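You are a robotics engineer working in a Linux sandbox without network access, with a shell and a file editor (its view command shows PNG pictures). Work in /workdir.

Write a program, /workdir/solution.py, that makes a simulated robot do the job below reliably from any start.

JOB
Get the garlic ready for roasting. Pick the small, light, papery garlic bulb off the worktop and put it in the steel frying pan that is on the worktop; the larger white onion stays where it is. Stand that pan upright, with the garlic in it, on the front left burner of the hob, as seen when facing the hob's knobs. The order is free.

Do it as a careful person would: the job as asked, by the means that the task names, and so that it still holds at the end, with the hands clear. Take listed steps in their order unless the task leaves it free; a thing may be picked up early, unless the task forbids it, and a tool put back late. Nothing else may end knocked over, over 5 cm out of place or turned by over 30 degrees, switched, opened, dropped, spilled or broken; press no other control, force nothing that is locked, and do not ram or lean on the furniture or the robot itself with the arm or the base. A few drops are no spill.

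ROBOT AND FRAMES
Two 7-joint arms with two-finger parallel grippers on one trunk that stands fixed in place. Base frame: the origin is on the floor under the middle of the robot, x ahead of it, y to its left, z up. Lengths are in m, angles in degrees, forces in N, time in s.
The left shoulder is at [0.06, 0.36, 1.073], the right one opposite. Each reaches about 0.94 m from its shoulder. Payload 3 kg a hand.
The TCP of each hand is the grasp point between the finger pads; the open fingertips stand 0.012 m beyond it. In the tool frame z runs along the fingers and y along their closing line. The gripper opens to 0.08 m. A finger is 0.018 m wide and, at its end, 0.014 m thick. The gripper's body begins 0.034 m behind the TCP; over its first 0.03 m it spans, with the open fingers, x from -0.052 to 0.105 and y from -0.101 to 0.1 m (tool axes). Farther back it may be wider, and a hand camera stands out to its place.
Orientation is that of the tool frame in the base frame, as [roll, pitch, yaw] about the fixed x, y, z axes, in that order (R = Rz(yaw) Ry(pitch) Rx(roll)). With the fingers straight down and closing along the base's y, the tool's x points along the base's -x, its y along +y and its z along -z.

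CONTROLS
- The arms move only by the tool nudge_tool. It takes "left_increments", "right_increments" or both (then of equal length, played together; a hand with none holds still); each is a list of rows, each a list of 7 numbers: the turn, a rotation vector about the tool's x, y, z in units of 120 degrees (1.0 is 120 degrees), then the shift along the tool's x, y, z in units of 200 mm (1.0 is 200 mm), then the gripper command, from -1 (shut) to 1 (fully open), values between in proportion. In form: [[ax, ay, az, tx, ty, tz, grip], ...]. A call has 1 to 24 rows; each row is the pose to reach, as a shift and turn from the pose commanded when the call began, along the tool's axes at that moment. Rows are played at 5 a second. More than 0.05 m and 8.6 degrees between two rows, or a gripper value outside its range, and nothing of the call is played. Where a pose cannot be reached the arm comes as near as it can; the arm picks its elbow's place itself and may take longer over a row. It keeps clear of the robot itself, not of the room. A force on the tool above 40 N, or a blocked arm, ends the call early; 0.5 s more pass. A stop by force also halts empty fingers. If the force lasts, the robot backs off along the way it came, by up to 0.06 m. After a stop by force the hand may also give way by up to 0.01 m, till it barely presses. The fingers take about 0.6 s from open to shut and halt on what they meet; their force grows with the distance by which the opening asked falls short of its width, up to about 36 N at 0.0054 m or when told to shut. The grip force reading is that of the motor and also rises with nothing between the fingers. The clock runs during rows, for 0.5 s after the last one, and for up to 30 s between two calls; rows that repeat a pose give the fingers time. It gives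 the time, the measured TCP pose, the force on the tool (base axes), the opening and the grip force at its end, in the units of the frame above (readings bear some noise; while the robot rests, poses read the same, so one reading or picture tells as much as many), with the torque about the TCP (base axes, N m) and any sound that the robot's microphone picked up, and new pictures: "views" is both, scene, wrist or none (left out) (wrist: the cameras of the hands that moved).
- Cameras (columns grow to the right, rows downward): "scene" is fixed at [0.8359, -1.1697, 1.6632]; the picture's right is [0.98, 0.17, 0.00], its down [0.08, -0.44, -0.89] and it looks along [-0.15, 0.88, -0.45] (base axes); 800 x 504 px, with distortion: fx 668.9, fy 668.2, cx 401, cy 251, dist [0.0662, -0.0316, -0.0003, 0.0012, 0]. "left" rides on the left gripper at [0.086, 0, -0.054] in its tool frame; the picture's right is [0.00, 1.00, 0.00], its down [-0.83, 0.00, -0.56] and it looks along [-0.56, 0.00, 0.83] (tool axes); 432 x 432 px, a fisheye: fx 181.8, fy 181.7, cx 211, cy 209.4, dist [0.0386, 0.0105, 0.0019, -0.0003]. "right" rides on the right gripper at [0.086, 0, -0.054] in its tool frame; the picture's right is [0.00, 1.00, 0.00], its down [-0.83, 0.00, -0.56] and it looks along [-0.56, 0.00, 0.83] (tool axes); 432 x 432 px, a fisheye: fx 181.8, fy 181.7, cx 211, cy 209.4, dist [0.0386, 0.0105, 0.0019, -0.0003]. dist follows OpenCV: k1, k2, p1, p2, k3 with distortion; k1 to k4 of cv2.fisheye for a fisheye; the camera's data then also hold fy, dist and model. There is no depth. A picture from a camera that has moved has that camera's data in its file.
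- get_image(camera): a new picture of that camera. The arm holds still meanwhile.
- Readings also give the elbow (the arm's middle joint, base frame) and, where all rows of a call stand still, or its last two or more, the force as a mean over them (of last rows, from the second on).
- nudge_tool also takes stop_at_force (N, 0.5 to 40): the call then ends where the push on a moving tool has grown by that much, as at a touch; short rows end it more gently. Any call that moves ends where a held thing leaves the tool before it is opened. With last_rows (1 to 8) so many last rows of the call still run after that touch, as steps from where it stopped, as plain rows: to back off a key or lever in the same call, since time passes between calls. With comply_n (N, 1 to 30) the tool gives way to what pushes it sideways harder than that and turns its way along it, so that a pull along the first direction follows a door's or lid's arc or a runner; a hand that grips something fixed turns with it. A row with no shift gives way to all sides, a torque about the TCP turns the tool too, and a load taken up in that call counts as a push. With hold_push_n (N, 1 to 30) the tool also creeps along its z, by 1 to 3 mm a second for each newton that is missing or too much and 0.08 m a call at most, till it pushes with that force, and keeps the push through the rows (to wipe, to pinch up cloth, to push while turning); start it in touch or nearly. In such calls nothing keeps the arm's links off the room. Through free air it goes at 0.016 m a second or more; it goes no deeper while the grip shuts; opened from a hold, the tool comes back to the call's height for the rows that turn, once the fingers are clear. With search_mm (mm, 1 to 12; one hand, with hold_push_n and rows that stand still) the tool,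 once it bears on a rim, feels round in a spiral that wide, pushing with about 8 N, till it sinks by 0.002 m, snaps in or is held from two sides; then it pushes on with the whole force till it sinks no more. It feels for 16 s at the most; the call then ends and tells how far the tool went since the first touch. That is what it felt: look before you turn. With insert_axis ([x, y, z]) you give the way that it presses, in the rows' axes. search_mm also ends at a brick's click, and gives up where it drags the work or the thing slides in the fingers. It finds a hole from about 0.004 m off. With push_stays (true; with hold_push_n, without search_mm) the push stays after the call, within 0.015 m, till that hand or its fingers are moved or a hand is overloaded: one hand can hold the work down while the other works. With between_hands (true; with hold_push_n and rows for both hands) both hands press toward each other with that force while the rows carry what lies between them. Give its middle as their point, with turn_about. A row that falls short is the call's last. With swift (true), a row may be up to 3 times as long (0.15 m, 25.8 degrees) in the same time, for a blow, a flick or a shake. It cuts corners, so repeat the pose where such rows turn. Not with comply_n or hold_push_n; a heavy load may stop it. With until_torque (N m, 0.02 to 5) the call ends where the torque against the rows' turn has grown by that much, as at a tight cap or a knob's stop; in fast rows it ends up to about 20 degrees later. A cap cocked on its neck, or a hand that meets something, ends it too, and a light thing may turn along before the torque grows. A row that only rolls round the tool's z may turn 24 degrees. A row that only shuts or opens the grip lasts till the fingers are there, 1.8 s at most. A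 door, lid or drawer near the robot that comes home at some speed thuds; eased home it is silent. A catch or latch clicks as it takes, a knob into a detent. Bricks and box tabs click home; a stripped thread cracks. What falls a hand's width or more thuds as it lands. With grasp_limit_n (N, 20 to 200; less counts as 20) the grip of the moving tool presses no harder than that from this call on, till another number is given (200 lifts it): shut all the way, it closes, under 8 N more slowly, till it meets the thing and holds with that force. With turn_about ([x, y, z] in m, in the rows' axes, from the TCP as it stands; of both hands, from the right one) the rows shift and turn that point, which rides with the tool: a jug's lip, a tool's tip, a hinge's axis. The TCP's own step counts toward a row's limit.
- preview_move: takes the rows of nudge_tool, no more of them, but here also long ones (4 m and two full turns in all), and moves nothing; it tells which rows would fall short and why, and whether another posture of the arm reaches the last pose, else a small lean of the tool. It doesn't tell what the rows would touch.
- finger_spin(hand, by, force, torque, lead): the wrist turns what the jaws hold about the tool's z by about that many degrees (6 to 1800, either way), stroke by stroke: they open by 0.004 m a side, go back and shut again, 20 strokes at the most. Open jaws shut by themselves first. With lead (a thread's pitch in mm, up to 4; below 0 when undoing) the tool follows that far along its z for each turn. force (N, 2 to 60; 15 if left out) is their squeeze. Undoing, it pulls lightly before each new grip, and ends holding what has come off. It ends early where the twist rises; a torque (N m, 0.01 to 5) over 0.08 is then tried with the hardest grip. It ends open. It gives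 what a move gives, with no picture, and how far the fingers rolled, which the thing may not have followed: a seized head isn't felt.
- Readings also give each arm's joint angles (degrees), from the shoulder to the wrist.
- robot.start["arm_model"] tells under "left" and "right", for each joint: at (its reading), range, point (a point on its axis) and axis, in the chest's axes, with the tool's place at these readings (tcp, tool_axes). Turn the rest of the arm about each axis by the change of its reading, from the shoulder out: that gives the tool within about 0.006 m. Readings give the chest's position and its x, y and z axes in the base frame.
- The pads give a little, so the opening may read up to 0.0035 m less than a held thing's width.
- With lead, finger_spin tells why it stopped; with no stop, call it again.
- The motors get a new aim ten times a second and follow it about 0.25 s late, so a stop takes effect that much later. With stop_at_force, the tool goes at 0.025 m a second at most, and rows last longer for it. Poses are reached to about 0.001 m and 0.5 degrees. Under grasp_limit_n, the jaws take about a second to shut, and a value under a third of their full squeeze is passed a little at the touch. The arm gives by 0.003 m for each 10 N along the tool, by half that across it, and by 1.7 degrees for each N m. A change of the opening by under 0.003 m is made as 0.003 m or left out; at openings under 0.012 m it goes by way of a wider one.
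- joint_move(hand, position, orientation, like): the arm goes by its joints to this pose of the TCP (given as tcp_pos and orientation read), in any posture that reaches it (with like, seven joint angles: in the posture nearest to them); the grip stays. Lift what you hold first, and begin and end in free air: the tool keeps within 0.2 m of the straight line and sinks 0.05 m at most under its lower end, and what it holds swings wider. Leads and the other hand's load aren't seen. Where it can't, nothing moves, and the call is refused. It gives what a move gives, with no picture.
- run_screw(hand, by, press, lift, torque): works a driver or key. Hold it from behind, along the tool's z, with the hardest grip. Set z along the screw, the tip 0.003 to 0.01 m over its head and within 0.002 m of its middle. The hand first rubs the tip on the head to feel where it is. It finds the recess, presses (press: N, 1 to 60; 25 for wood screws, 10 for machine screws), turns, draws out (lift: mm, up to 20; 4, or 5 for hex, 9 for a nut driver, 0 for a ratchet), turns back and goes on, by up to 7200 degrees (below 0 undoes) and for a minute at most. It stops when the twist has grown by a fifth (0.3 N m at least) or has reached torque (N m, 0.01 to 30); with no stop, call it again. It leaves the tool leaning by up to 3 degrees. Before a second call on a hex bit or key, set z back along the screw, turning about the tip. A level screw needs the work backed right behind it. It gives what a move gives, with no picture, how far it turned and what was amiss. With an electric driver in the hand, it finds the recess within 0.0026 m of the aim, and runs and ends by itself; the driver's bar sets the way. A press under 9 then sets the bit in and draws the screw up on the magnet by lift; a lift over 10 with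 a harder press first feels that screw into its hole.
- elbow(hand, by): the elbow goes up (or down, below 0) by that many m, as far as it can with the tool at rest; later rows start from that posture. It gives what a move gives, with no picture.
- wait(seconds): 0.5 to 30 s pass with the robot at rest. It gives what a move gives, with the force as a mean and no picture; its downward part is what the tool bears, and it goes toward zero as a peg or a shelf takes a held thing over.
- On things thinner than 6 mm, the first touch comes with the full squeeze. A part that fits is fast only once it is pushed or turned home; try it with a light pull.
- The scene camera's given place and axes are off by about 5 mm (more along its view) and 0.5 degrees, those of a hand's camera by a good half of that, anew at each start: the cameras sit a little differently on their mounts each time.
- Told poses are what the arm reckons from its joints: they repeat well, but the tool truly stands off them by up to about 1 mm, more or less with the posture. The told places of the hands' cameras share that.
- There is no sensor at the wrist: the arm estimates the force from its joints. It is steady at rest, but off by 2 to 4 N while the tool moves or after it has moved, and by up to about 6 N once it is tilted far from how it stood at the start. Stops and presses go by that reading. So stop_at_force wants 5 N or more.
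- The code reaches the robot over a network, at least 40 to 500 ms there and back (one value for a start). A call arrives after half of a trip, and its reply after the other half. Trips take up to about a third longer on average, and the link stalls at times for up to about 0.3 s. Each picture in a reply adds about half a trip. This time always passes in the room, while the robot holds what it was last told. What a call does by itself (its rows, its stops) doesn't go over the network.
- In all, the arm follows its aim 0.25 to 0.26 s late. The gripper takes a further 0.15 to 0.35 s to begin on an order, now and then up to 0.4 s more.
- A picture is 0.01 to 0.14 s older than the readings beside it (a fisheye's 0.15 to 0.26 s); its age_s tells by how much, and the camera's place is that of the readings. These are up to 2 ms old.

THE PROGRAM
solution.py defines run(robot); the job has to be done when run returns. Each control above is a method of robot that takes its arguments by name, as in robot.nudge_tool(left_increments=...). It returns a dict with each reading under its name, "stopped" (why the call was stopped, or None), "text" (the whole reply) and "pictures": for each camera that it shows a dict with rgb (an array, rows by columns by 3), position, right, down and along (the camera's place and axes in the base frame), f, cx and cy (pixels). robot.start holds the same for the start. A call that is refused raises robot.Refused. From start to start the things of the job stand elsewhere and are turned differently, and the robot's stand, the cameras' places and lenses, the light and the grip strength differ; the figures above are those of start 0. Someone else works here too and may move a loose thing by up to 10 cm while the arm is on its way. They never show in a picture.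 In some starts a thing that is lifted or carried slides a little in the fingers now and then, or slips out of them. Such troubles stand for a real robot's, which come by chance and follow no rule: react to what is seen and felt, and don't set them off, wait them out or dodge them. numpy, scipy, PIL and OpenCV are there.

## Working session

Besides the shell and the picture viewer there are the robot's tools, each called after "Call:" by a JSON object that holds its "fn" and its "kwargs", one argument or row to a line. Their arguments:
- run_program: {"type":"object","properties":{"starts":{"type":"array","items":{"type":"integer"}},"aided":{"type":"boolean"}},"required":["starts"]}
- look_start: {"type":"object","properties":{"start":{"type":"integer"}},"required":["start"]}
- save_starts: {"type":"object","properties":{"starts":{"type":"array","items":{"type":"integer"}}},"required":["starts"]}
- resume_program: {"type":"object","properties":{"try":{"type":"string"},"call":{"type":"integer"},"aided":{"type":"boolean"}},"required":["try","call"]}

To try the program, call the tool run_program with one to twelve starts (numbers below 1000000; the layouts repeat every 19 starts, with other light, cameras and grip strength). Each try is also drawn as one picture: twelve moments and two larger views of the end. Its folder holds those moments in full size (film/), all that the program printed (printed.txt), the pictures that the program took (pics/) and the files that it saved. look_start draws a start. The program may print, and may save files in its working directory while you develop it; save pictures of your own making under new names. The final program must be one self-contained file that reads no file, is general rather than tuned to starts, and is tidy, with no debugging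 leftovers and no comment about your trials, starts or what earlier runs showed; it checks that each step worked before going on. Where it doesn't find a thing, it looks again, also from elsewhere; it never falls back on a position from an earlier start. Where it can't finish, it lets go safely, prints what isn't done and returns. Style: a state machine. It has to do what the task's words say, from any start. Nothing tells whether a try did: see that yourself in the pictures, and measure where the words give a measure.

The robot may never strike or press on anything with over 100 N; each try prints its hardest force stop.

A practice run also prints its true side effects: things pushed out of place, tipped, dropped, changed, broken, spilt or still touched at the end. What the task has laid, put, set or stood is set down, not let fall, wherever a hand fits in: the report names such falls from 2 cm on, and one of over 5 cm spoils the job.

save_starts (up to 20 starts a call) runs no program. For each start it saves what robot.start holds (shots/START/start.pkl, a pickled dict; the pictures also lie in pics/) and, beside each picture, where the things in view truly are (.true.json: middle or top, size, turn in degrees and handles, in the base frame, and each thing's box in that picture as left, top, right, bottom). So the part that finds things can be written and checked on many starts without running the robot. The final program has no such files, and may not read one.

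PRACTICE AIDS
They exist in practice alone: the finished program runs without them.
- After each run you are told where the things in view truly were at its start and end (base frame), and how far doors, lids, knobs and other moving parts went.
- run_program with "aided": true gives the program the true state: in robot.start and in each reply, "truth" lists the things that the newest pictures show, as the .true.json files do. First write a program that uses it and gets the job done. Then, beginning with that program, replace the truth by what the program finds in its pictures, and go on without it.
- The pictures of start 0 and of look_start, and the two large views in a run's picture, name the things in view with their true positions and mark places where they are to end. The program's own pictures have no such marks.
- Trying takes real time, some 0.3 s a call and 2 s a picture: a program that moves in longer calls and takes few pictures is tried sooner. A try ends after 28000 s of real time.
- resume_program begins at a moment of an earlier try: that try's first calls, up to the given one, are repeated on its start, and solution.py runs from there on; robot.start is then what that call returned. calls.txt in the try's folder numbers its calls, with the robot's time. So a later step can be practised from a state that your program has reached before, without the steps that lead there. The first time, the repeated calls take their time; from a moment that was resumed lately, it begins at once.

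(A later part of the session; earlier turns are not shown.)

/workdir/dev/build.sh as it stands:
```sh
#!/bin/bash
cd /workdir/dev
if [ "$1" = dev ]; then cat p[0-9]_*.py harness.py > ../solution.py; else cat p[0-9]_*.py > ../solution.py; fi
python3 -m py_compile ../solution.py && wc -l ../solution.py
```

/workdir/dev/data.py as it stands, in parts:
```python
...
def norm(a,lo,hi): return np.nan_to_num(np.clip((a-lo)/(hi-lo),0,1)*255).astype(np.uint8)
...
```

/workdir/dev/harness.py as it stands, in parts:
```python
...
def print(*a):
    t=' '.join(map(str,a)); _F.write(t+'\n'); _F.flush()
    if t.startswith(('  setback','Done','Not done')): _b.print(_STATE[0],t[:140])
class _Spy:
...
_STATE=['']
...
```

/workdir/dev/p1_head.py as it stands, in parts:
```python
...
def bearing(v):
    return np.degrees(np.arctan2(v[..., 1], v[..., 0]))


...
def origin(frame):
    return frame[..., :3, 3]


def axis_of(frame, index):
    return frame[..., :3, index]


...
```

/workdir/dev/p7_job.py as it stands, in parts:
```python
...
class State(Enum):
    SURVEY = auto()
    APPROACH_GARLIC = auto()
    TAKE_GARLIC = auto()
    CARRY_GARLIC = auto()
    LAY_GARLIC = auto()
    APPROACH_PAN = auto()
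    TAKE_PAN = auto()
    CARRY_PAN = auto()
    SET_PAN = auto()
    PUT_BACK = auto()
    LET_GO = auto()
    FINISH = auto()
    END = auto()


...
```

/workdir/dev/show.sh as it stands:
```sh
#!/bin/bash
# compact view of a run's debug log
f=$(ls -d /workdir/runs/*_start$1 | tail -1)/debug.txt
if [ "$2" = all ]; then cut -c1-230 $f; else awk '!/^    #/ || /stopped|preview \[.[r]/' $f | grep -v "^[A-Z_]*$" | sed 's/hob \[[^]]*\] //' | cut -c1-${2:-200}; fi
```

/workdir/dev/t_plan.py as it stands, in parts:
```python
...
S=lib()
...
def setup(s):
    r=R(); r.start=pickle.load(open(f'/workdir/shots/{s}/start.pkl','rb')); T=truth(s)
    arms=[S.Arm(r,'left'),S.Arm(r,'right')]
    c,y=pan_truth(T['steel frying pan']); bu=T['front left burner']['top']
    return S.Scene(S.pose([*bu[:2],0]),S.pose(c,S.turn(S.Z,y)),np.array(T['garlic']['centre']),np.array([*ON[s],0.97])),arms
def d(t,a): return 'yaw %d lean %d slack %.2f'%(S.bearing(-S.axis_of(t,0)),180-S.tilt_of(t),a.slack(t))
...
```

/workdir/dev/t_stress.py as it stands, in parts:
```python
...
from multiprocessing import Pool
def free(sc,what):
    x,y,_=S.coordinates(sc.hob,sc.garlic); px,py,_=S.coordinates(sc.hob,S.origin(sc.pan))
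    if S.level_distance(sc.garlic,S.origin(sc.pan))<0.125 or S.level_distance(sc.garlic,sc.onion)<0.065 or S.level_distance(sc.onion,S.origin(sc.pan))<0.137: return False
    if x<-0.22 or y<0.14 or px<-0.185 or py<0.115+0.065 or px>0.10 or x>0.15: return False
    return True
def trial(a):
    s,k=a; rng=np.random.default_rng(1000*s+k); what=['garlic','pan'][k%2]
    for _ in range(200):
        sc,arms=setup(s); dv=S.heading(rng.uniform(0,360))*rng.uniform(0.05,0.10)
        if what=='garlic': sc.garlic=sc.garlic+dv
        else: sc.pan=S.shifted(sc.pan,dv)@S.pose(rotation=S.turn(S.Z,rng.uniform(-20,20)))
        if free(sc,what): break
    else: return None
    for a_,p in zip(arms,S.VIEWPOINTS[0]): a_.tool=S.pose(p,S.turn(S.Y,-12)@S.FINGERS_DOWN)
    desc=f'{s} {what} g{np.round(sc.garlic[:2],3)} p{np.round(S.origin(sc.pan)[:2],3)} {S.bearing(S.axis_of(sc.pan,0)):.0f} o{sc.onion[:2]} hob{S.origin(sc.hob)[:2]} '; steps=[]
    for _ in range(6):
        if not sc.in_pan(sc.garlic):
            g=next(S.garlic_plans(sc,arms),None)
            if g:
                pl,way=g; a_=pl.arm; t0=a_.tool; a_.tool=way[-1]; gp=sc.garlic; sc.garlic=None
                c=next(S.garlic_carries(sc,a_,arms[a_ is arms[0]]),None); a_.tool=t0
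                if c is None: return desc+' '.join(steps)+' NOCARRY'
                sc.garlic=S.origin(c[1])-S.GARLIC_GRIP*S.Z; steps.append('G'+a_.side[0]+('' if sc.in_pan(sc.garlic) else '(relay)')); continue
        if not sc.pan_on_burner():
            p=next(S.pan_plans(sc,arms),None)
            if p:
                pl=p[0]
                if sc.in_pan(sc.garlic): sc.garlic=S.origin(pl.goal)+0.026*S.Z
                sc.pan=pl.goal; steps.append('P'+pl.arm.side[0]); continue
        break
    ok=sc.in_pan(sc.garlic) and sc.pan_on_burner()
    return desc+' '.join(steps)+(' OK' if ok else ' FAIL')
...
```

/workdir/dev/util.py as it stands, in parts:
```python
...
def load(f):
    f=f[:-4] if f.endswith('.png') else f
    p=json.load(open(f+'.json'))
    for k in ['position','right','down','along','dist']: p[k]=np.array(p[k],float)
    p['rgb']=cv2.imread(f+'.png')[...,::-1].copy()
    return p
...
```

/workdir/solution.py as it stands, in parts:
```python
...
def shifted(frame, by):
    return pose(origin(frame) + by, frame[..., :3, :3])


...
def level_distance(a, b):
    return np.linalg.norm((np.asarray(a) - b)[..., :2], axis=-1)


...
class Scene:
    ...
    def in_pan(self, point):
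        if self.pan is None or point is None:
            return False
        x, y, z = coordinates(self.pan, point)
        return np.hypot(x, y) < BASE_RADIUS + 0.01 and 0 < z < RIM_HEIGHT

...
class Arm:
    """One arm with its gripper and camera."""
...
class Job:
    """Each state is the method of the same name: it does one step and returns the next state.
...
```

```bash
cd /workdir/dev; sed -i 's/rng.uniform(-20,20)/rng.uniform(-ROT,ROT)/; s/^def free/ROT=float(sys.argv[2]) if len(sys.argv)>2 else 0\ndef free/; s/what=\[.garlic.,.pan.\]\[k%2\]/what="garlic" if k%4==0 else "pan"/' t_stress.py; python3 - <<'EOF'
from t_plan import *
for s in range(19):
    sc,arms=setup(s); print(s,'hob',S.origin(sc.hob)[:2],'pan',np.round(S.origin(sc.pan)[:2],3),round(S.bearing(S.axis_of(sc.pan,0))),'g',sc.garlic[:2],'o',sc.onion[:2], 'chest',arms[0].shoulder)
r=pickle.load(open('/workdir/shots/0/start.pkl','rb'))
for j in r['arm_model']['left']['joints'] if 'joints' in r['arm_model']['left'] else r['arm_model']['left'].items(): print(j)
EOF
time OMP_NUM_THREADS=1 python3 t_stress.py 24 0
```

```text
0 hob [ 0.775 -0.36 ] pan [0.737 0.12 ] -134 g [0.693 0.426] o [0.737 0.512] chest [0.0601 0.36   1.073 ]
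1 hob [ 0.825 -0.31 ] pan [0.784 0.155] 175 g [0.772 0.377] o [0.788 0.534] chest [0.0601 0.36   1.073 ]
2 hob [ 0.825 -0.31 ] pan [ 0.763 -0.011] 129 g [0.757 0.297] o [0.787 0.616] chest [0.06   0.3603 1.073 ]
3 hob [ 0.775 -0.26 ] pan [ 0.729 -0.02 ] 180 g [0.717 0.313] o [0.738 0.431] chest [0.0599 0.36   1.0729]
4 hob [ 0.875 -0.31 ] pan [ 0.83  -0.027] 119 g [0.82  0.282] o [0.839 0.451] chest [0.0601 0.3598 1.0729]
5 hob [ 0.825 -0.26 ] pan [0.786 0.106] 134 g [0.739 0.481] o [0.795 0.598] chest [0.0599 0.3598 1.073 ]
6 hob [ 0.775 -0.31 ] pan [0.705 0.143] -94 g [0.713 0.3  ] o [0.735 0.538] chest [0.0597 0.3599 1.073 ]
7 hob [ 0.775 -0.31 ] pan [0.651 0.063] -51 g [0.689 0.32 ] o [0.732 0.611] chest [0.06   0.3601 1.0728]
8 hob [ 0.825 -0.31 ] pan [ 0.779 -0.065] 180 g [0.761 0.255] o [0.788 0.386] chest [0.06   0.36   1.0731]
9 hob [ 0.825 -0.36 ] pan [ 0.779 -0.108] 180 g [0.761 0.265] o [0.783 0.337] chest [0.06   0.36   1.0729]
10 hob [ 0.775 -0.26 ] pan [0.729 0.004] 180 g [0.69  0.197] o [0.737 0.453] chest [0.0601 0.3601 1.0729]
11 hob [ 0.825 -0.26 ] pan [ 0.779 -0.003] 180 g [0.744 0.252] o [0.788 0.448] chest [0.06   0.3602 1.0729]
12 hob [ 0.825 -0.36 ] pan [ 0.779 -0.133] 180 g [0.739 0.117] o [0.789 0.315] chest [0.0598 0.3602 1.073 ]
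13 hob [ 0.775 -0.36 ] pan [ 0.617 -0.067] -21 g [0.67  0.137] o [0.736 0.356] chest [0.0599 0.36   1.0729]
14 hob [ 0.875 -0.31 ] pan [0.76  0.167] -107 g [0.781 0.448] o [0.834 0.528] chest [0.0599 0.3601 1.073 ]
15 hob [ 0.825 -0.31 ] pan [ 0.779 -0.035] 180 g [0.753 0.113] o [0.784 0.416] chest [0.0601 0.3599 1.0729]
16 hob [ 0.825 -0.31 ] pan [0.779 0.102] 180 g [0.746 0.425] o [0.785 0.552] chest [0.06   0.3599 1.0728]
17 hob [ 0.825 -0.31 ] pan [0.753 0.092] -113 g [0.734 0.318] o [0.781 0.613] chest [0.0601 0.3601 1.0729]
18 hob [ 0.825 -0.26 ] pan [0.779 0.012] 180 g [0.731 0.216] o [0.783 0.455] chest [0.06   0.3601 1.0729]
('at', [8.57, -23.95, 7.13, 98.32, 2.92, 105.43, 15.84])
('range', [[-164.0, 164.0], [-99.0, 99.0], [-164.0, 164.0], [6.0, 174.0], [-164.0, 164.0], [-33.0, 179.0], [-209.0, 119.0]])
('point', [[0.06, 0.36, 0.0], [0.06, 0.36, 0.0], [-0.0669, 0.3791, 0.2888], [0.0056, 0.3579, 0.322], [0.3393, 0.2584, 0.5037], [0.3393, 0.2584, 0.5037], [0.424, 0.2345, 0.3968]])
('axis', [[0.0, 0.0, -1.0], [0.149, 0.9888, 0.0], [0.4015, -0.0605, -0.9139], [0.2599, 0.9643, 0.0504], [-0.927, 0.2638, -0.2664], [0.2734, 0.9619, 0.0013], [-0.0007, -0.0011, 1.0]])
('slides', [False, False, False, False, False, False, False])
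('tcp', [0.4241, 0.2346, 0.2968])
('tool_axes', [[-1.0, 0.0005, -0.0007], [0.0005, 1.0, 0.0011], [0.0007, 0.0011, -1.0]])
456 Counter({' Gl Pr OK': 339, ' Gl Pl Pr OK': 50, ' Gr Pr OK': 37, ' Gl(relay) Gr Pr OK': 19, '  FAIL': 5, ' Gl FAIL': 3, ' Gl(relay) NOCARRY': 2, ' Gl(relay) Gr FAIL': 1})
4 pan g[0.82  0.282] p[0.902 0.005] 119 o[0.839 0.451] hob[ 0.875 -0.31 ]  FAIL
4 pan g[0.82  0.282] p[0.878 0.01 ] 119 o[0.839 0.451] hob[ 0.875 -0.31 ]  FAIL
4 pan g[0.82  0.282] p[ 0.889 -0.055] 119 o[0.839 0.451] hob[ 0.875 -0.31 ] Gl(relay) NOCARRY
4 pan g[0.82  0.282] p[0.854 0.032] 119 o[0.839 0.451] hob[ 0.875 -0.31 ] Gl FAIL
4 pan g[0.82  0.282] p[ 0.922 -0.016] 119 o[0.839 0.451] hob[ 0.875 -0.31 ]  FAIL
4 pan g[0.82  0.282] p[ 0.889 -0.063] 119 o[0.839 0.451] hob[ 0.875 -0.31 ] Gl(relay) Gr FAIL
4 pan g[0.82  0.282] p[0.822 0.037] 119 o[0.839 0.451] hob[ 0.875 -0.31 ] Gl FAIL
4 pan g[0.82  0.282] p[ 0.901 -0.086] 119 o[0.839 0.451] hob[ 0.875 -0.31 ]  FAIL
4 pan g[0.82  0.282] p[ 0.89  -0.055] 119 o[0.839 0.451] hob[ 0.875 -0.31 ] Gl(relay) NOCARRY
4 pan g[0.82  0.282] p[0.882 0.058] 119 o[0.839 0.451] hob[ 0.875 -0.31 ]  FAIL
13 pan g[0.67  0.137] p[ 0.608 -0.166] -21 o[0.736 0.356] hob[ 0.775 -0.36 ] Gl FAIL
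real	2m3.177s
user	3m11.131s
sys	0m51.955s
```

```bash
cd /workdir/dev; ./build.sh dev
```

```text
1214 ../solution.py
```

Call:
{"fn": "run_program", "kwargs": {
  "starts": [100,101,102,103,104,105,106,107,108,109,110,111],
  "aided": true
}}

```text
start 100: the program ran to its end; ended at 137 s after 69 calls; force stops 0; side effects: none; picture: runs/011_start100/film.png
truly, at the start (base frame, m): garlic middle [0.739, 0.481, 0.959], turned 112.0 degrees; steel frying pan middle [0.734, 0.16, 0.996], turned 134.0 degrees; front left burner top [0.825, -0.26, 0.99], turned -180.0 degrees; front left burner knob middle [0.68, -0.31, 0.96], turned to 0.0 degrees (shut 0.0, open 160.0)
truly, at the end (base frame, m): garlic middle [0.822, -0.274, 1.017], turned 125.0 degrees; steel frying pan middle [0.741, -0.256, 1.045], turned 180.0 degrees; front left burner top [0.825, -0.26, 0.99], turned 180.0 degrees; back left burner knob middle [0.68, -0.395, 0.96], turned to 0.0 degrees (shut 0.0, open 160.0); middle burner knob middle [0.68, -0.48, 0.96], turned to 0.0 degrees (shut 0.0, open 160.0); front left burner knob middle [0.68, -0.31, 0.96], turned to 0.0 degrees (shut 0.0, open 160.0); front right burner knob middle [0.68, -0.565, 0.96], turned to 0.0 degrees (shut 0.0, open 160.0); back right burner knob middle [0.68, -0.65, 0.96], turned to 0.0 degrees (shut 0.0, open 160.0)
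truly, parts that move: front left burner knob turns from 0 (shut) to 160 (open) degrees: 0 at the start, 0 to 0 on the way, 0 at the end; back left burner knob turns from 0 (shut) to 160 (open) degrees: 0 at the start, 0 to 0 on the way, 0 at the end; middle burner knob turns from 0 (shut) to 160 (open) degrees: 0 at the start, 0 to 0 on the way, 0 at the end; front right burner knob turns from 0 (shut) to 160 (open) degrees: 0 at the start, 0 to 0 on the way, 0 at the end; back right burner knob turns from 0 (shut) to 160 (open) degrees: 0 at the start, 0 to 0 on the way, 0 at the end; blender rotor turns from 0 (shut) to 360 (open) degrees: -0 at the start, -0 to -0 on the way, -0 at the end; oven temperature knob turns from 0 (shut) to 210 (open) degrees: 0 at the start, 0 to 0 on the way, 0 at the end; oven timer knob turns from 0 (shut) to 240 (open) degrees: 0 at the start, 0 to 0 on the way, 0 at the end
carry_pan   setback: stopped in row 4 (right hand): the held thing left the tool; the commanded pose is now the measured one
finish Done: the pan stands on the front left burner with the garlic in it.

start 101: the program ran to its end; ended at 104 s after 49 calls; force stops 0; side effects: none; picture: runs/011_start101/film.png
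truly, at the start (base frame, m): garlic middle [0.713, 0.3, 0.959], turned 19.0 degrees; steel frying pan middle [0.7, 0.068, 0.996], turned -94.0 degrees; front left burner top [0.775, -0.31, 0.99], turned -180.0 degrees; front left burner knob middle [0.63, -0.36, 0.96], turned to 0.0 degrees (shut 0.0, open 160.0)
truly, at the end (base frame, m): garlic middle [0.775, -0.313, 1.016], turned 9.0 degrees; steel frying pan middle [0.775, -0.387, 1.045], turned -90.0 degrees; front left burner top [0.775, -0.31, 0.99], turned -180.0 degrees; back left burner knob middle [0.63, -0.445, 0.96], turned to 0.0 degrees (shut 0.0, open 160.0); front left burner knob middle [0.63, -0.36, 0.96], turned to 0.0 degrees (shut 0.0, open 160.0); middle burner knob middle [0.63, -0.53, 0.96], turned to 0.0 degrees (shut 0.0, open 160.0); front right burner knob middle [0.63, -0.615, 0.96], turned to 0.0 degrees (shut 0.0, open 160.0); onion middle [0.74, 0.537, 0.97], turned -180.0 degrees; back right burner knob middle [0.63, -0.7, 0.96], turned to 0.0 degrees (shut 0.0, open 160.0)
truly, parts that move: front left burner knob turns from 0 (shut) to 160 (open) degrees: 0 at the start, 0 to 0 on the way, 0 at the end; back left burner knob turns from 0 (shut) to 160 (open) degrees: 0 at the start, 0 to 0 on the way, 0 at the end; middle burner knob turns from 0 (shut) to 160 (open) degrees: 0 at the start, 0 to 0 on the way, 0 at the end; front right burner knob turns from 0 (shut) to 160 (open) degrees: 0 at the start, 0 to 0 on the way, 0 at the end; back right burner knob turns from 0 (shut) to 160 (open) degrees: 0 at the start, 0 to 0 on the way, 0 at the end; blender rotor turns from 0 (shut) to 360 (open) degrees: -0 at the start, -0 to -0 on the way, -0 at the end; oven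 temperature knob turns from 0 (shut) to 210 (open) degrees: 0 at the start, 0 to 0 on the way, 0 at the end
finish Done: the pan stands on the front left burner with the garlic in it.

start 102: the program ran to its end; ended at 104 s after 49 calls; force stops 0; side effects: none; picture: runs/011_start102/film.png
truly, at the start (base frame, m): garlic middle [0.689, 0.32, 0.959], turned 154.0 degrees; steel frying pan middle [0.698, 0.005, 0.996], turned -51.0 degrees; front left burner top [0.775, -0.31, 0.99], turned -180.0 degrees
truly, at the end (base frame, m): garlic middle [0.77, -0.311, 1.016], turned 93.0 degrees; steel frying pan middle [0.773, -0.389, 1.045], turned -89.0 degrees; front left burner top [0.775, -0.31, 0.99], turned 180.0 degrees; back left burner knob middle [0.63, -0.445, 0.96], turned to 0.0 degrees (shut 0.0, open 160.0); front left burner knob middle [0.63, -0.36, 0.96], turned to 0.0 degrees (shut 0.0, open 160.0); middle burner knob middle [0.63, -0.53, 0.96], turned to 0.0 degrees (shut 0.0, open 160.0); front right burner knob middle [0.63, -0.615, 0.96], turned to 0.0 degrees (shut 0.0, open 160.0); back right burner knob middle [0.63, -0.7, 0.96], turned to 0.0 degrees (shut 0.0, open 160.0); onion middle [0.74, 0.615, 0.97], turned -180.0 degrees
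truly, parts that move: front left burner knob turns from 0 (shut) to 160 (open) degrees: 0 at the start, 0 to 0 on the way, 0 at the end; back left burner knob turns from 0 (shut) to 160 (open) degrees: 0 at the start, 0 to 0 on the way, 0 at the end; middle burner knob turns from 0 (shut) to 160 (open) degrees: 0 at the start, 0 to 0 on the way, 0 at the end; front right burner knob turns from 0 (shut) to 160 (open) degrees: 0 at the start, 0 to 0 on the way, 0 at the end; back right burner knob turns from 0 (shut) to 160 (open) degrees: 0 at the start, 0 to 0 on the way, 0 at the end; blender rotor turns from 0 (shut) to 360 (open) degrees: -0 at the start, -0 to -0 on the way, -0 at the end
finish Done: the pan stands on the front left burner with the garlic in it.

start 103: the program ran to its end; ended at 129 s after 53 calls; force stops 0; side effects: none; picture: runs/011_start103/film.png
truly, at the start (base frame, m): garlic middle [0.761, 0.255, 0.959], turned -166.0 degrees; steel frying pan middle [0.704, -0.065, 0.996], turned 180.0 degrees; front left burner top [0.825, -0.31, 0.99], turned -180.0 degrees; front left burner knob middle [0.68, -0.36, 0.96], turned to 0.0 degrees (shut 0.0, open 160.0)
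truly, at the end (base frame, m): garlic middle [0.834, -0.306, 1.016], turned -23.0 degrees; steel frying pan middle [0.751, -0.306, 1.045], turned -179.0 degrees; front left burner top [0.825, -0.31, 0.99], turned 180.0 degrees; back left burner knob middle [0.68, -0.445, 0.96], turned to 0.0 degrees (shut 0.0, open 160.0); front left burner knob middle [0.68, -0.36, 0.96], turned to 0.0 degrees (shut 0.0, open 160.0); middle burner knob middle [0.68, -0.53, 0.96], turned to 0.0 degrees (shut 0.0, open 160.0); front right burner knob middle [0.68, -0.615, 0.96], turned to 0.0 degrees (shut 0.0, open 160.0); onion middle [0.79, 0.385, 0.97], turned -180.0 degrees
truly, parts that move: front left burner knob turns from 0 (shut) to 160 (open) degrees: 0 at the start, 0 to 0 on the way, 0 at the end; back left burner knob turns from 0 (shut) to 160 (open) degrees: 0 at the start, 0 to 0 on the way, 0 at the end; middle burner knob turns from 0 (shut) to 160 (open) degrees: 0 at the start, 0 to 0 on the way, 0 at the end; front right burner knob turns from 0 (shut) to 160 (open) degrees: 0 at the start, 0 to 0 on the way, 0 at the end; blender rotor turns from 0 (shut) to 360 (open) degrees: -0 at the start, -0 to -0 on the way, -0 at the end; oven temperature knob turns from 0 (shut) to 210 (open) degrees: 0 at the start, 0 to 0 on the way, 0 at the end; oven timer knob turns from 0 (shut) to 240 (open) degrees: 0 at the start, 0 to 0 on the way, 0 at the end; back right burner knob turns from 0 (shut) to 160 (open) degrees: 0 at the start, 0 to 0 on the way, 0 at the end
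finish Done: the pan stands on the front left burner with the garlic in it.

start 104: the program ran to its end; ended at 125 s after 54 calls; force stops 0; side effects: none; picture: runs/011_start104/film.png
truly, at the start (base frame, m): garlic middle [0.761, 0.265, 0.959], turned 12.0 degrees; steel frying pan middle [0.704, -0.108, 0.996], turned 180.0 degrees; front left burner top [0.825, -0.36, 0.99], turned -180.0 degrees; front left burner knob middle [0.68, -0.41, 0.96], turned to 0.0 degrees (shut 0.0, open 160.0); back left burner knob middle [0.68, -0.495, 0.96], turned to 0.0 degrees (shut 0.0, open 160.0); onion middle [0.79, 0.342, 0.97], turned -180.0 degrees; middle burner knob middle [0.68, -0.58, 0.96], turned to 0.0 degrees (shut 0.0, open 160.0)
truly, at the end (base frame, m): garlic middle [0.827, -0.366, 1.016], turned 105.0 degrees; steel frying pan middle [0.747, -0.361, 1.045], turned 179.0 degrees; front left burner top [0.825, -0.36, 0.99], turned -180.0 degrees; front left burner knob middle [0.68, -0.41, 0.96], turned to 0.0 degrees (shut 0.0, open 160.0); back left burner knob middle [0.68, -0.495, 0.96], turned to 0.0 degrees (shut 0.0, open 160.0); middle burner knob middle [0.68, -0.58, 0.96], turned to 0.0 degrees (shut 0.0, open 160.0); front right burner knob middle [0.68, -0.665, 0.96], turned to 0.0 degrees (shut 0.0, open 160.0); onion middle [0.79, 0.342, 0.97], turned -180.0 degrees
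truly, parts that move: front left burner knob turns from 0 (shut) to 160 (open) degrees: 0 at the start, 0 to 0 on the way, 0 at the end; back left burner knob turns from 0 (shut) to 160 (open) degrees: 0 at the start, 0 to 0 on the way, 0 at the end; middle burner knob turns from 0 (shut) to 160 (open) degrees: 0 at the start, 0 to 0 on the way, 0 at the end; front right burner knob turns from 0 (shut) to 160 (open) degrees: 0 at the start, 0 to 0 on the way, 0 at the end; blender rotor turns from 0 (shut) to 360 (open) degrees: -0 at the start, -0 to -0 on the way, -0 at the end; oven temperature knob turns from 0 (shut) to 210 (open) degrees: 0 at the start, 0 to 0 on the way, 0 at the end; oven timer knob turns from 0 (shut) to 240 (open) degrees: 0 at the start, 0 to 0 on the way, 0 at the end; back right burner knob turns from 0 (shut) to 160 (open) degrees: 0 at the start, 0 to 0 on the way, 0 at the end
finish Done: the pan stands on the front left burner with the garlic in it.

start 105: the program ran to its end; ended at 102 s after 49 calls; force stops 0; side effects: none; picture: runs/011_start105/film.png
truly, at the start (base frame, m): garlic middle [0.69, 0.197, 0.959], turned 86.0 degrees; steel frying pan middle [0.654, 0.004, 0.996], turned 180.0 degrees; front left burner top [0.775, -0.26, 0.99], turned -180.0 degrees; onion middle [0.74, 0.454, 0.97], turned -180.0 degrees; spoon middle [0.948, 0.135, 1.022], turned -180.0 degrees; front left burner knob middle [0.63, -0.31, 0.96], turned to 0.0 degrees (shut 0.0, open 160.0); fork middle [0.949, 0.103, 1.026], turned -180.0 degrees
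truly, at the end (base frame, m): garlic middle [0.764, -0.263, 1.016], turned 72.0 degrees; steel frying pan middle [0.695, -0.261, 1.045], turned -179.0 degrees; front left burner top [0.775, -0.26, 0.99], turned 180.0 degrees; back left burner knob middle [0.63, -0.395, 0.96], turned to 0.0 degrees (shut 0.0, open 160.0); middle burner knob middle [0.63, -0.48, 0.96], turned to 0.0 degrees (shut 0.0, open 160.0); front left burner knob middle [0.63, -0.31, 0.96], turned to 0.0 degrees (shut 0.0, open 160.0); front right burner knob middle [0.63, -0.565, 0.96], turned to 0.0 degrees (shut 0.0, open 160.0); onion middle [0.74, 0.454, 0.97], turned -180.0 degrees; back right burner knob middle [0.63, -0.65, 0.96], turned to 0.0 degrees (shut 0.0, open 160.0)
truly, parts that move: front left burner knob turns from 0 (shut) to 160 (open) degrees: 0 at the start, 0 to 0 on the way, 0 at the end; back left burner knob turns from 0 (shut) to 160 (open) degrees: 0 at the start, 0 to 0 on the way, 0 at the end; middle burner knob turns from 0 (shut) to 160 (open) degrees: 0 at the start, 0 to 0 on the way, 0 at the end; front right burner knob turns from 0 (shut) to 160 (open) degrees: 0 at the start, 0 to 0 on the way, 0 at the end; back right burner knob turns from 0 (shut) to 160 (open) degrees: 0 at the start, 0 to 0 on the way, 0 at the end; oven temperature knob turns from 0 (shut) to 210 (open) degrees: 0 at the start, 0 to 0 on the way, 0 at the end; oven timer knob turns from 0 (shut) to 240 (open) degrees: 0 at the start, 0 to 0 on the way, 0 at the end
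finish Done: the pan stands on the front left burner with the garlic in it.

start 106: the program ran to its end; ended at 95 s after 49 calls; force stops 0; side effects: none; picture: runs/011_start106/film.png
truly, at the start (base frame, m): garlic middle [0.744, 0.252, 0.959], turned 66.0 degrees; steel frying pan middle [0.704, -0.003, 0.996], turned 180.0 degrees; front left burner top [0.825, -0.26, 0.99], turned 180.0 degrees; front left burner knob middle [0.68, -0.31, 0.96], turned to 0.0 degrees (shut 0.0, open 160.0); back left burner knob middle [0.68, -0.395, 0.96], turned to 0.0 degrees (shut 0.0, open 160.0); middle burner knob middle [0.68, -0.48, 0.96], turned to 0.0 degrees (shut 0.0, open 160.0); left hob grate middle [0.917, -0.263, 0.97], turned -90.0 degrees
truly, at the end (base frame, m): garlic middle [0.8, -0.253, 1.016], turned 18.0 degrees; steel frying pan middle [0.74, -0.256, 1.045], turned 179.0 degrees; front left burner top [0.825, -0.26, 0.99], turned 180.0 degrees; back left burner knob middle [0.68, -0.395, 0.96], turned to 0.0 degrees (shut 0.0, open 160.0); middle burner knob middle [0.68, -0.48, 0.96], turned to 0.0 degrees (shut 0.0, open 160.0); front left burner knob middle [0.68, -0.31, 0.96], turned to 0.0 degrees (shut 0.0, open 160.0); front right burner knob middle [0.68, -0.565, 0.96], turned to 0.0 degrees (shut 0.0, open 160.0); back right burner knob middle [0.68, -0.65, 0.96], turned to 0.0 degrees (shut 0.0, open 160.0); onion middle [0.79, 0.447, 0.97], turned 180.0 degrees
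truly, parts that move: front left burner knob turns from 0 (shut) to 160 (open) degrees: 0 at the start, 0 to 0 on the way, 0 at the end; back left burner knob turns from 0 (shut) to 160 (open) degrees: 0 at the start, 0 to 0 on the way, 0 at the end; middle burner knob turns from 0 (shut) to 160 (open) degrees: 0 at the start, 0 to 0 on the way, 0 at the end; front right burner knob turns from 0 (shut) to 160 (open) degrees: 0 at the start, 0 to 0 on the way, 0 at the end; back right burner knob turns from 0 (shut) to 160 (open) degrees: 0 at the start, 0 to 0 on the way, 0 at the end; oven temperature knob turns from 0 (shut) to 210 (open) degrees: 0 at the start, 0 to 0 on the way, 0 at the end; oven timer knob turns from 0 (shut) to 240 (open) degrees: 0 at the start, 0 to 0 on the way, 0 at the end
finish Done: the pan stands on the front left burner with the garlic in it.

start 107: the program ran to its end; ended at 104 s after 50 calls; force stops 0; side effects: none; picture: runs/011_start107/film.png
truly, at the start (base frame, m): garlic middle [0.739, 0.117, 0.959], turned 149.0 degrees; steel frying pan middle [0.704, -0.133, 0.996], turned 180.0 degrees; front left burner top [0.825, -0.36, 0.99], turned -180.0 degrees; front left burner knob middle [0.68, -0.41, 0.96], turned to 0.0 degrees (shut 0.0, open 160.0); back left burner knob middle [0.68, -0.495, 0.96], turned to 0.0 degrees (shut 0.0, open 160.0)
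truly, at the end (base frame, m): garlic middle [0.813, -0.365, 1.016], turned 133.0 degrees; steel frying pan middle [0.75, -0.36, 1.045], turned -180.0 degrees; front left burner top [0.825, -0.36, 0.99], turned -180.0 degrees; front left burner knob middle [0.68, -0.41, 0.96], turned to 0.0 degrees (shut 0.0, open 160.0); back left burner knob middle [0.68, -0.495, 0.96], turned to 0.0 degrees (shut 0.0, open 160.0); middle burner knob middle [0.68, -0.58, 0.96], turned to 0.0 degrees (shut 0.0, open 160.0); front right burner knob middle [0.68, -0.665, 0.96], turned to 0.0 degrees (shut 0.0, open 160.0)
truly, parts that move: front left burner knob turns from 0 (shut) to 160 (open) degrees: 0 at the start, 0 to 0 on the way, 0 at the end; back left burner knob turns from 0 (shut) to 160 (open) degrees: 0 at the start, 0 to 0 on the way, 0 at the end; middle burner knob turns from 0 (shut) to 160 (open) degrees: 0 at the start, 0 to 0 on the way, 0 at the end; oven temperature knob turns from 0 (shut) to 210 (open) degrees: 0 at the start, 0 to 0 on the way, 0 at the end; front right burner knob turns from 0 (shut) to 160 (open) degrees: 0 at the start, 0 to 0 on the way, 0 at the end; back right burner knob turns from 0 (shut) to 160 (open) degrees: 0 at the start, 0 to 0 on the way, 0 at the end
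finish Done: the pan stands on the front left burner with the garlic in it.

start 108: the program ran to its end; ended at 100 s after 49 calls; force stops 0; side effects: none; picture: runs/011_start108/film.png
truly, at the start (base frame, m): garlic middle [0.67, 0.137, 0.959], turned -140.0 degrees; steel frying pan middle [0.687, -0.094, 0.996], turned -21.0 degrees; front left burner top [0.775, -0.36, 0.99], turned 180.0 degrees; front left burner knob middle [0.63, -0.41, 0.96], turned to 0.0 degrees (shut 0.0, open 160.0); onion middle [0.74, 0.359, 0.97], turned 180.0 degrees; back left burner knob middle [0.63, -0.495, 0.96], turned to 0.0 degrees (shut 0.0, open 160.0)
truly, at the end (base frame, m): garlic middle [0.762, -0.357, 1.017], turned 127.0 degrees; steel frying pan middle [0.775, -0.438, 1.045], turned -90.0 degrees; front left burner top [0.775, -0.36, 0.99], turned 180.0 degrees; front left burner knob middle [0.63, -0.41, 0.96], turned to 0.0 degrees (shut 0.0, open 160.0); back left burner knob middle [0.63, -0.495, 0.96], turned to 0.0 degrees (shut 0.0, open 160.0); middle burner knob middle [0.63, -0.58, 0.96], turned to 0.0 degrees (shut 0.0, open 160.0); onion middle [0.74, 0.359, 0.97], turned 180.0 degrees; front right burner knob middle [0.63, -0.665, 0.96], turned to 0.0 degrees (shut 0.0, open 160.0)
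truly, parts that move: front left burner knob turns from 0 (shut) to 160 (open) degrees: 0 at the start, 0 to 0 on the way, 0 at the end; back left burner knob turns from 0 (shut) to 160 (open) degrees: 0 at the start, 0 to 0 on the way, 0 at the end; middle burner knob turns from 0 (shut) to 160 (open) degrees: 0 at the start, 0 to 0 on the way, 0 at the end; front right burner knob turns from 0 (shut) to 160 (open) degrees: 0 at the start, 0 to 0 on the way, 0 at the end; back right burner knob turns from 0 (shut) to 160 (open) degrees: 0 at the start, 0 to 0 on the way, 0 at the end
finish Done: the pan stands on the front left burner with the garlic in it.

start 109: the program ran to its end; ended at 187 s after 80 calls; force stops 0; side effects: none; picture: runs/011_start109/film.png
truly, at the start (base frame, m): garlic middle [0.781, 0.448, 0.959], turned 38.0 degrees; steel frying pan middle [0.738, 0.095, 0.996], turned -107.0 degrees; front left burner top [0.875, -0.31, 0.99], turned -180.0 degrees
truly, at the end (base frame, m): garlic middle [0.884, -0.303, 1.017], turned -54.0 degrees; steel frying pan middle [0.801, -0.316, 1.045], turned 180.0 degrees; front left burner top [0.875, -0.31, 0.99], turned 180.0 degrees; back left burner knob middle [0.73, -0.445, 0.96], turned to 0.0 degrees (shut 0.0, open 160.0); front left burner knob middle [0.73, -0.36, 0.96], turned to 0.0 degrees (shut 0.0, open 160.0); middle burner knob middle [0.73, -0.53, 0.96], turned to 0.0 degrees (shut 0.0, open 160.0); front right burner knob middle [0.73, -0.615, 0.96], turned to 0.0 degrees (shut 0.0, open 160.0)
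truly, parts that move: front left burner knob turns from 0 (shut) to 160 (open) degrees: 0 at the start, 0 to 0 on the way, 0 at the end; back left burner knob turns from 0 (shut) to 160 (open) degrees: 0 at the start, 0 to 0 on the way, 0 at the end; middle burner knob turns from 0 (shut) to 160 (open) degrees: 0 at the start, 0 to 0 on the way, 0 at the end; front right burner knob turns from 0 (shut) to 160 (open) degrees: 0 at the start, 0 to 0 on the way, 0 at the end; blender rotor turns from 0 (shut) to 360 (open) degrees: -0 at the start, -0 to -0 on the way, -0 at the end; oven temperature knob turns from 0 (shut) to 210 (open) degrees: 0 at the start, 0 to 0 on the way, 0 at the end; oven timer knob turns from 0 (shut) to 240 (open) degrees: 0 at the start, 0 to 0 on the way, 0 at the end; back right burner knob turns from 0 (shut) to 160 (open) degrees: 0 at the start, 0 to 0 on the way, 0 at the end
finish Done: the pan stands on the front left burner with the garlic in it.

start 110: the program ran to its end; ended at 184 s after 72 calls; force stops 0; side effects: none; picture: runs/011_start110/film.png
truly, at the start (base frame, m): garlic middle [0.753, 0.113, 0.959], turned 28.0 degrees; steel frying pan middle [0.704, -0.035, 0.996], turned 180.0 degrees; front left burner top [0.825, -0.31, 0.99], turned 180.0 degrees; front left burner knob middle [0.68, -0.36, 0.96], turned to 0.0 degrees (shut 0.0, open 160.0); back left burner knob middle [0.68, -0.445, 0.96], turned to 0.0 degrees (shut 0.0, open 160.0); middle burner knob middle [0.68, -0.53, 0.96], turned to 0.0 degrees (shut 0.0, open 160.0); left hob grate middle [0.917, -0.313, 0.97], turned -90.0 degrees
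truly, at the end (base frame, m): garlic middle [0.835, -0.322, 1.016], turned -110.0 degrees; steel frying pan middle [0.747, -0.315, 1.045], turned -180.0 degrees; front left burner top [0.825, -0.31, 0.99], turned 180.0 degrees; back left burner knob middle [0.68, -0.445, 0.96], turned to 0.0 degrees (shut 0.0, open 160.0); front left burner knob middle [0.68, -0.36, 0.96], turned to 0.0 degrees (shut 0.0, open 160.0); middle burner knob middle [0.68, -0.53, 0.96], turned to 0.0 degrees (shut 0.0, open 160.0); front right burner knob middle [0.68, -0.615, 0.96], turned to 0.0 degrees (shut 0.0, open 160.0); onion middle [0.79, 0.415, 0.97], turned 180.0 degrees
truly, parts that move: front left burner knob turns from 0 (shut) to 160 (open) degrees: 0 at the start, 0 to 0 on the way, 0 at the end; back left burner knob turns from 0 (shut) to 160 (open) degrees: 0 at the start, 0 to 0 on the way, 0 at the end; middle burner knob turns from 0 (shut) to 160 (open) degrees: 0 at the start, 0 to 0 on the way, 0 at the end; front right burner knob turns from 0 (shut) to 160 (open) degrees: 0 at the start, 0 to 0 on the way, 0 at the end; oven temperature knob turns from 0 (shut) to 210 (open) degrees: 0 at the start, 0 to 0 on the way, 0 at the end; back right burner knob turns from 0 (shut) to 160 (open) degrees: 0 at the start, 0 to 0 on the way, 0 at the end; oven timer knob turns from 0 (shut) to 240 (open) degrees: 0 at the start, 0 to 0 on the way, 0 at the end
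carry_pan   setback: stopped in row 6 (right hand): the held thing left the tool; the commanded pose is now the measured one
finish Done: the pan stands on the front left burner with the garlic in it.

start 111: the program ran to its end; ended at 119 s after 52 calls; force stops 0; side effects: none; picture: runs/011_start111/film.png
truly, at the start (base frame, m): garlic middle [0.746, 0.425, 0.959], turned -83.0 degrees; steel frying pan middle [0.704, 0.102, 0.996], turned 180.0 degrees; front left burner top [0.825, -0.31, 0.99], turned -180.0 degrees; onion middle [0.79, 0.552, 0.97], turned -180.0 degrees
truly, at the end (base frame, m): garlic middle [0.813, -0.318, 1.016], turned -142.0 degrees; steel frying pan middle [0.738, -0.311, 1.045], turned -180.0 degrees; front left burner top [0.825, -0.31, 0.99], turned -180.0 degrees; back left burner knob middle [0.68, -0.445, 0.96], turned to 0.0 degrees (shut 0.0, open 160.0); front left burner knob middle [0.68, -0.36, 0.96], turned to 0.0 degrees (shut 0.0, open 160.0); middle burner knob middle [0.68, -0.53, 0.96], turned to 0.0 degrees (shut 0.0, open 160.0); front right burner knob middle [0.68, -0.615, 0.96], turned to 0.0 degrees (shut 0.0, open 160.0)
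truly, parts that move: front left burner knob turns from 0 (shut) to 160 (open) degrees: 0 at the start, 0 to 0 on the way, 0 at the end; back left burner knob turns from 0 (shut) to 160 (open) degrees: 0 at the start, 0 to 0 on the way, 0 at the end; middle burner knob turns from 0 (shut) to 160 (open) degrees: 0 at the start, 0 to 0 on the way, 0 at the end; front right burner knob turns from 0 (shut) to 160 (open) degrees: 0 at the start, 0 to 0 on the way, 0 at the end; blender rotor turns from 0 (shut) to 360 (open) degrees: -0 at the start, -0 to -0 on the way, -0 at the end; oven temperature knob turns from 0 (shut) to 210 (open) degrees: 0 at the start, 0 to 0 on the way, 0 at the end; oven timer knob turns from 0 (shut) to 240 (open) degrees: 0 at the start, 0 to 0 on the way, 0 at the end; back right burner knob turns from 0 (shut) to 160 (open) degrees: 0 at the start, 0 to 0 on the way, 0 at the end
finish Done: the pan stands on the front left burner with the garlic in it.
```

```bash
cd /workdir/dev; for s in 100 110; do echo "=== $s"; ./show.sh $s 150 | grep -v EXTRA | sed 's/ onion.*//' | awk '/take_pan/{c++} c>=1' | grep -v "TRUE garlic" | head -24; done; echo; cd ../runs; for d in 011_*; do echo -n "$d: "; grep -E "^[A-Z_]+$" $d/debug.txt | sed 's/APPROACH_/a/;s/TAKE_/t/;s/CARRY_/c/;s/LAY_/l/;s/SET_/s/;s/GARLIC/G/;s/PAN/P/;s/SURVEY/S/' | tr '\n' ' '; echo; done
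```

```text
=== 100
   = take_pan pan ([0.788, 0.104, 0.94], 135, 0.0) garlic None
    #35 r 12 t 66.3 [0.7001, 0.1648, 1.0257] [-155.3, -2.3, -61.5] F [-1.2, -0.5, 0.3] M [-0.02, -0.02, 0.0] w 0.0 q7 -65.4 stopped in row 4 (right ha
      TRUE ng pan [0.737, 0.172, 0.996, 129.0, 0]
   = carry_pan pan ([0.789, 0.107, 0.961], 136, 1.7) garlic None
  setback: stopped in row 4 (right hand): the held thing left the tool; the commanded pose is now the measured one
   = put_back pan ([0.789, 0.107, 0.961], 136, 1.7) garlic None
   = let_go pan ([0.789, 0.107, 0.961], 136, 1.7) garlic None
   = survey pan ([0.781, 0.109, 0.94], 128, 0.0) garlic [0.781, 0.104, 0.966]
   = approach_pan pan ([0.786, 0.112, 0.94], 130, 0.0) garlic [0.787, 0.106, 0.966]
      TRUE ng pan [0.738, 0.172, 1.02, 130.0, 1]
   = take_pan pan ([0.786, 0.112, 0.94], 130, 0.0) garlic None
      TRUE ng pan [0.732, 0.038, 1.031, 146.0, 1]
   = carry_pan pan ([0.787, 0.113, 0.963], 131, 1.3) garlic None
      TRUE ng pan [0.734, -0.093, 1.07, 160.0, 4]
   = carry_pan pan ([0.796, -0.004, 0.974], 146, 1.5) garlic None
      TRUE ng pan [0.739, -0.258, 1.069, 179.0, 1]
   = carry_pan pan ([0.807, -0.116, 1.012], 161, 4.1) garlic None
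      TRUE ng pan [0.74, -0.256, 1.056, -179.0, 1]
    #60 r 19 t 115.2 [0.6961, -0.257, 1.0446] [-158.1, -7.5, -17.6] F [-1.7, -1.7, -3.9] M [-0.14, 0.41, 0.11] w 0.0147 q7 -162.0 stopped in row 13 (r
      TRUE ng pan [0.739, -0.255, 1.045, -179.0, 2]
      TRUE ng pan [0.74, -0.256, 1.045, 180.0, 1]
      TRUE ng pan [0.741, -0.256, 1.045, 180.0, 0]
   = set_pan pan ([0.819, -0.26, 1.014], 179, 1.6) garlic None
   = survey pan ([0.811, -0.255, 0.99], 180, 0.0) garlic [0.821, -0.271, 1.016]
=== 110
   = take_pan pan ([0.779, -0.034, 0.94], 180, 0.0) garlic None
    #38 r 12 t 95.8 [0.6665, -0.0892, 1.0571] [179.4, -6.3, -0.1] F [-0.8, 2.6, 0.0] M [-0.42, -0.03, 0.06] w 0.0 q7 -148.5 stopped in row 6 (right ha
      TRUE ng pan [0.697, -0.057, 0.996, 178.0, 0]
   = carry_pan pan ([0.777, -0.036, 0.963], 178, 2.7) garlic None
  setback: stopped in row 6 (right hand): the held thing left the tool; the commanded pose is now the measured one
   = put_back pan ([0.777, -0.036, 0.963], 178, 2.7) garlic None
   = let_go pan ([0.777, -0.036, 0.963], 178, 2.7) garlic None
   = survey pan ([0.772, -0.064, 0.94], 177, 0.0) garlic [0.785, -0.071, 0.966]
   = approach_pan pan ([0.773, -0.058, 0.94], 178, 0.0) garlic [0.786, -0.065, 0.966]
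      TRUE ng pan [0.698, -0.055, 0.996, 177.0, 0]
      TRUE ng pan [0.697, -0.055, 1.019, 177.0, 1]
   = take_pan pan ([0.773, -0.058, 0.94], 178, 0.0) garlic None
      TRUE ng pan [0.719, -0.169, 1.074, -180.0, 3]
   = carry_pan pan ([0.772, -0.059, 0.962], 177, 1.8) garlic None
      TRUE ng pan [0.748, -0.313, 1.069, -178.0, 3]
   = carry_pan pan ([0.793, -0.174, 1.015], 178, 2.2) garlic None
      TRUE ng pan [0.747, -0.314, 1.053, -177.0, 4]
    #63 r 19 t 157.3 [0.701, -0.3155, 1.0488] [179.1, -10.2, 1.4] F [-0.4, -1.1, -1.9] M [-0.06, 0.16, 0.01] w 0.0148 q7 -173.2 stopped in row 12 (rig
      TRUE ng pan [0.747, -0.315, 1.046, -179.0, 0]
   = set_pan pan ([0.824, -0.315, 1.014], -180, 0.2) garlic None
   = survey pan ([0.822, -0.318, 0.99], -179, 0.0) garlic [0.836, -0.329, 1.016]
Done: the pan stands on the front left burner with the garlic in it.
   = finish pan ([0.822, -0.318, 0.99], -179, 0.0) garlic [0.836, -0.329, 1.016]

011_start100: S aG tG cG lG S aP tP cP PUT_BACK LET_GO S aP tP cP cP cP sP S FINISH 
011_start101: S aG tG cG lG S aP tP cP cP cP sP S FINISH 
011_start102: S aG tG cG lG S aP tP cP cP cP sP S FINISH 
011_start103: S aG tG cG lG S aP tP cP cP sP S FINISH 
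011_start104: S aG tG cG lG S aP tP cP cP sP S FINISH 
011_start105: S aG tG cG lG S aP tP cP cP sP S FINISH 
011_start106: S aG tG cG lG S aP tP cP cP sP S FINISH 
011_start107: S aG tG cG lG S aP tP cP cP sP S FINISH 
011_start108: S aG tG cG lG S aP tP cP cP cP sP S FINISH 
011_start109: S aG tG cG lG S aP tP cP cP cP sP S aP tP cP cP sP S FINISH 
011_start110: S aG tG cG lG S aP tP cP PUT_BACK LET_GO S aP tP cP cP sP S FINISH 
011_start111: S aG tG cG lG S aP tP cP cP cP sP S FINISH 
```

```bash
cd /workdir/dev; cat > faults.py <<'EOF'

# ---- fault injection (development only): FAULTS[layout key] = (kind, value)
_JOB=[None]
def _layout(robot):
    g=[t for t in robot.start['truth'] if t['name']=='garlic'][0]['centre']
    G=[(0.693,0.426),(0.772,0.377),(0.757,0.297),(0.717,0.313),(0.82,0.282),(0.739,0.481),(0.713,0.3),(0.689,0.32),(0.761,0.255),(0.761,0.265),(0.69,0.197),(0.744,0.252),(0.739,0.117),(0.67,0.137),(0.781,0.448),(0.753,0.113),(0.746,0.425),(0.734,0.318),(0.731,0.216)]
    return int(np.argmin(np.linalg.norm(np.array(G)-g[:2],axis=1)))
_play0=Arm._play
_FAULT=[None]
def _play(self,poses,**o):
    f=_FAULT[0]; job=_JOB[0]
    if f and f[0] in('pan','garlic') and _STATE[0]=='carry_'+f[0] and self is job.plan.arm:
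        if f[0]=='pan': d=level_distance(origin(poses@np.linalg.inv(job.plan.grip)),origin(job.scene.hob))
        else: d=level_distance(origin(poses),origin(job.scene.pan))
        k=np.nonzero(d<f[1])[0]
        if len(k):
            _FAULT[0]=None; _play0(self,poses[:k[0]+1],**o)
            _b.print('FAULT drop',f,'at',round(d[k[0]],3))
            self.opening=0.07; _play0(self,np.array([self.tool]*4)); self.opening=0; _play0(self,np.array([self.tool]*4))
            return 'injected: the held thing left the tool'
    return _play0(self,poses,**o)
Arm._play=_play
_choose0=Job.choose
def _choose(self):
    f=_FAULT[0]
    if f and f[0]=='shift garlic': _FAULT[0]=None; self.scene.garlic=self.scene.garlic+[*f[1],0]; _b.print('FAULT',f)
    if f and f[0]=='shift pan': _FAULT[0]=None; self.scene.pan=shifted(self.scene.pan,np.array([*f[1],0])); _b.print('FAULT',f)
    if f and f[0]=='shift pan late' and self.scene.in_pan(self.scene.garlic):
        _FAULT[0]=None; self.scene.pan=shifted(self.scene.pan,np.array([*f[1],0])); self.scene.garlic=self.scene.garlic+[*f[1],0]; _b.print('FAULT',f)
    return _choose0(self)
Job.choose=_choose
_tp0=Job.take_pan
def _tp(self):
    f=_FAULT[0]
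    if f and f[0]=='shift pan last':
        _FAULT[0]=None; self.scene.pan=shifted(self.scene.pan,np.array([*f[1],0])); _b.print('FAULT',f)
    return _tp0(self)
Job.take_pan=_tp
def run(robot):
    _FAULT[0]=FAULTS.get(_layout(robot)); _JOB[0]=Job(_Spy(robot)); _JOB[0].run()
EOF
cat > build.sh <<'EOF'
#!/bin/bash
cd /workdir/dev
if [ "$1" = dev ]; then cat p[0-9]_*.py harness.py > ../solution.py
elif [ "$1" = fault ]; then cat p[0-9]_*.py harness.py faults.py > ../solution.py; echo "FAULTS={$2}" >> ../solution.py
else cat p[0-9]_*.py > ../solution.py; fi
python3 -m py_compile ../solution.py && wc -l ../solution.py
EOF
cat > seq.sh <<'EOF'
#!/bin/bash
cd /workdir/runs; for d in $1_*; do echo -n "$d: "; grep -E "^[A-Z_]+$" $d/debug.txt | sed 's/APPROACH_/a/;s/TAKE_/t/;s/CARRY_/c/;s/LAY_/l/;s/SET_/s/;s/GARLIC/G/;s/PAN/P/;s/SURVEY/S/' | tr '\n' ' '; echo; done
EOF
chmod +x seq.sh
./build.sh fault "3:('pan',0.15),1:('pan',0.125),2:('pan',0.10),6:('pan',0.13),5:('pan',0.07),16:('garlic',0.13),18:('garlic',0.10)"
```

```text
1255 ../solution.py
```

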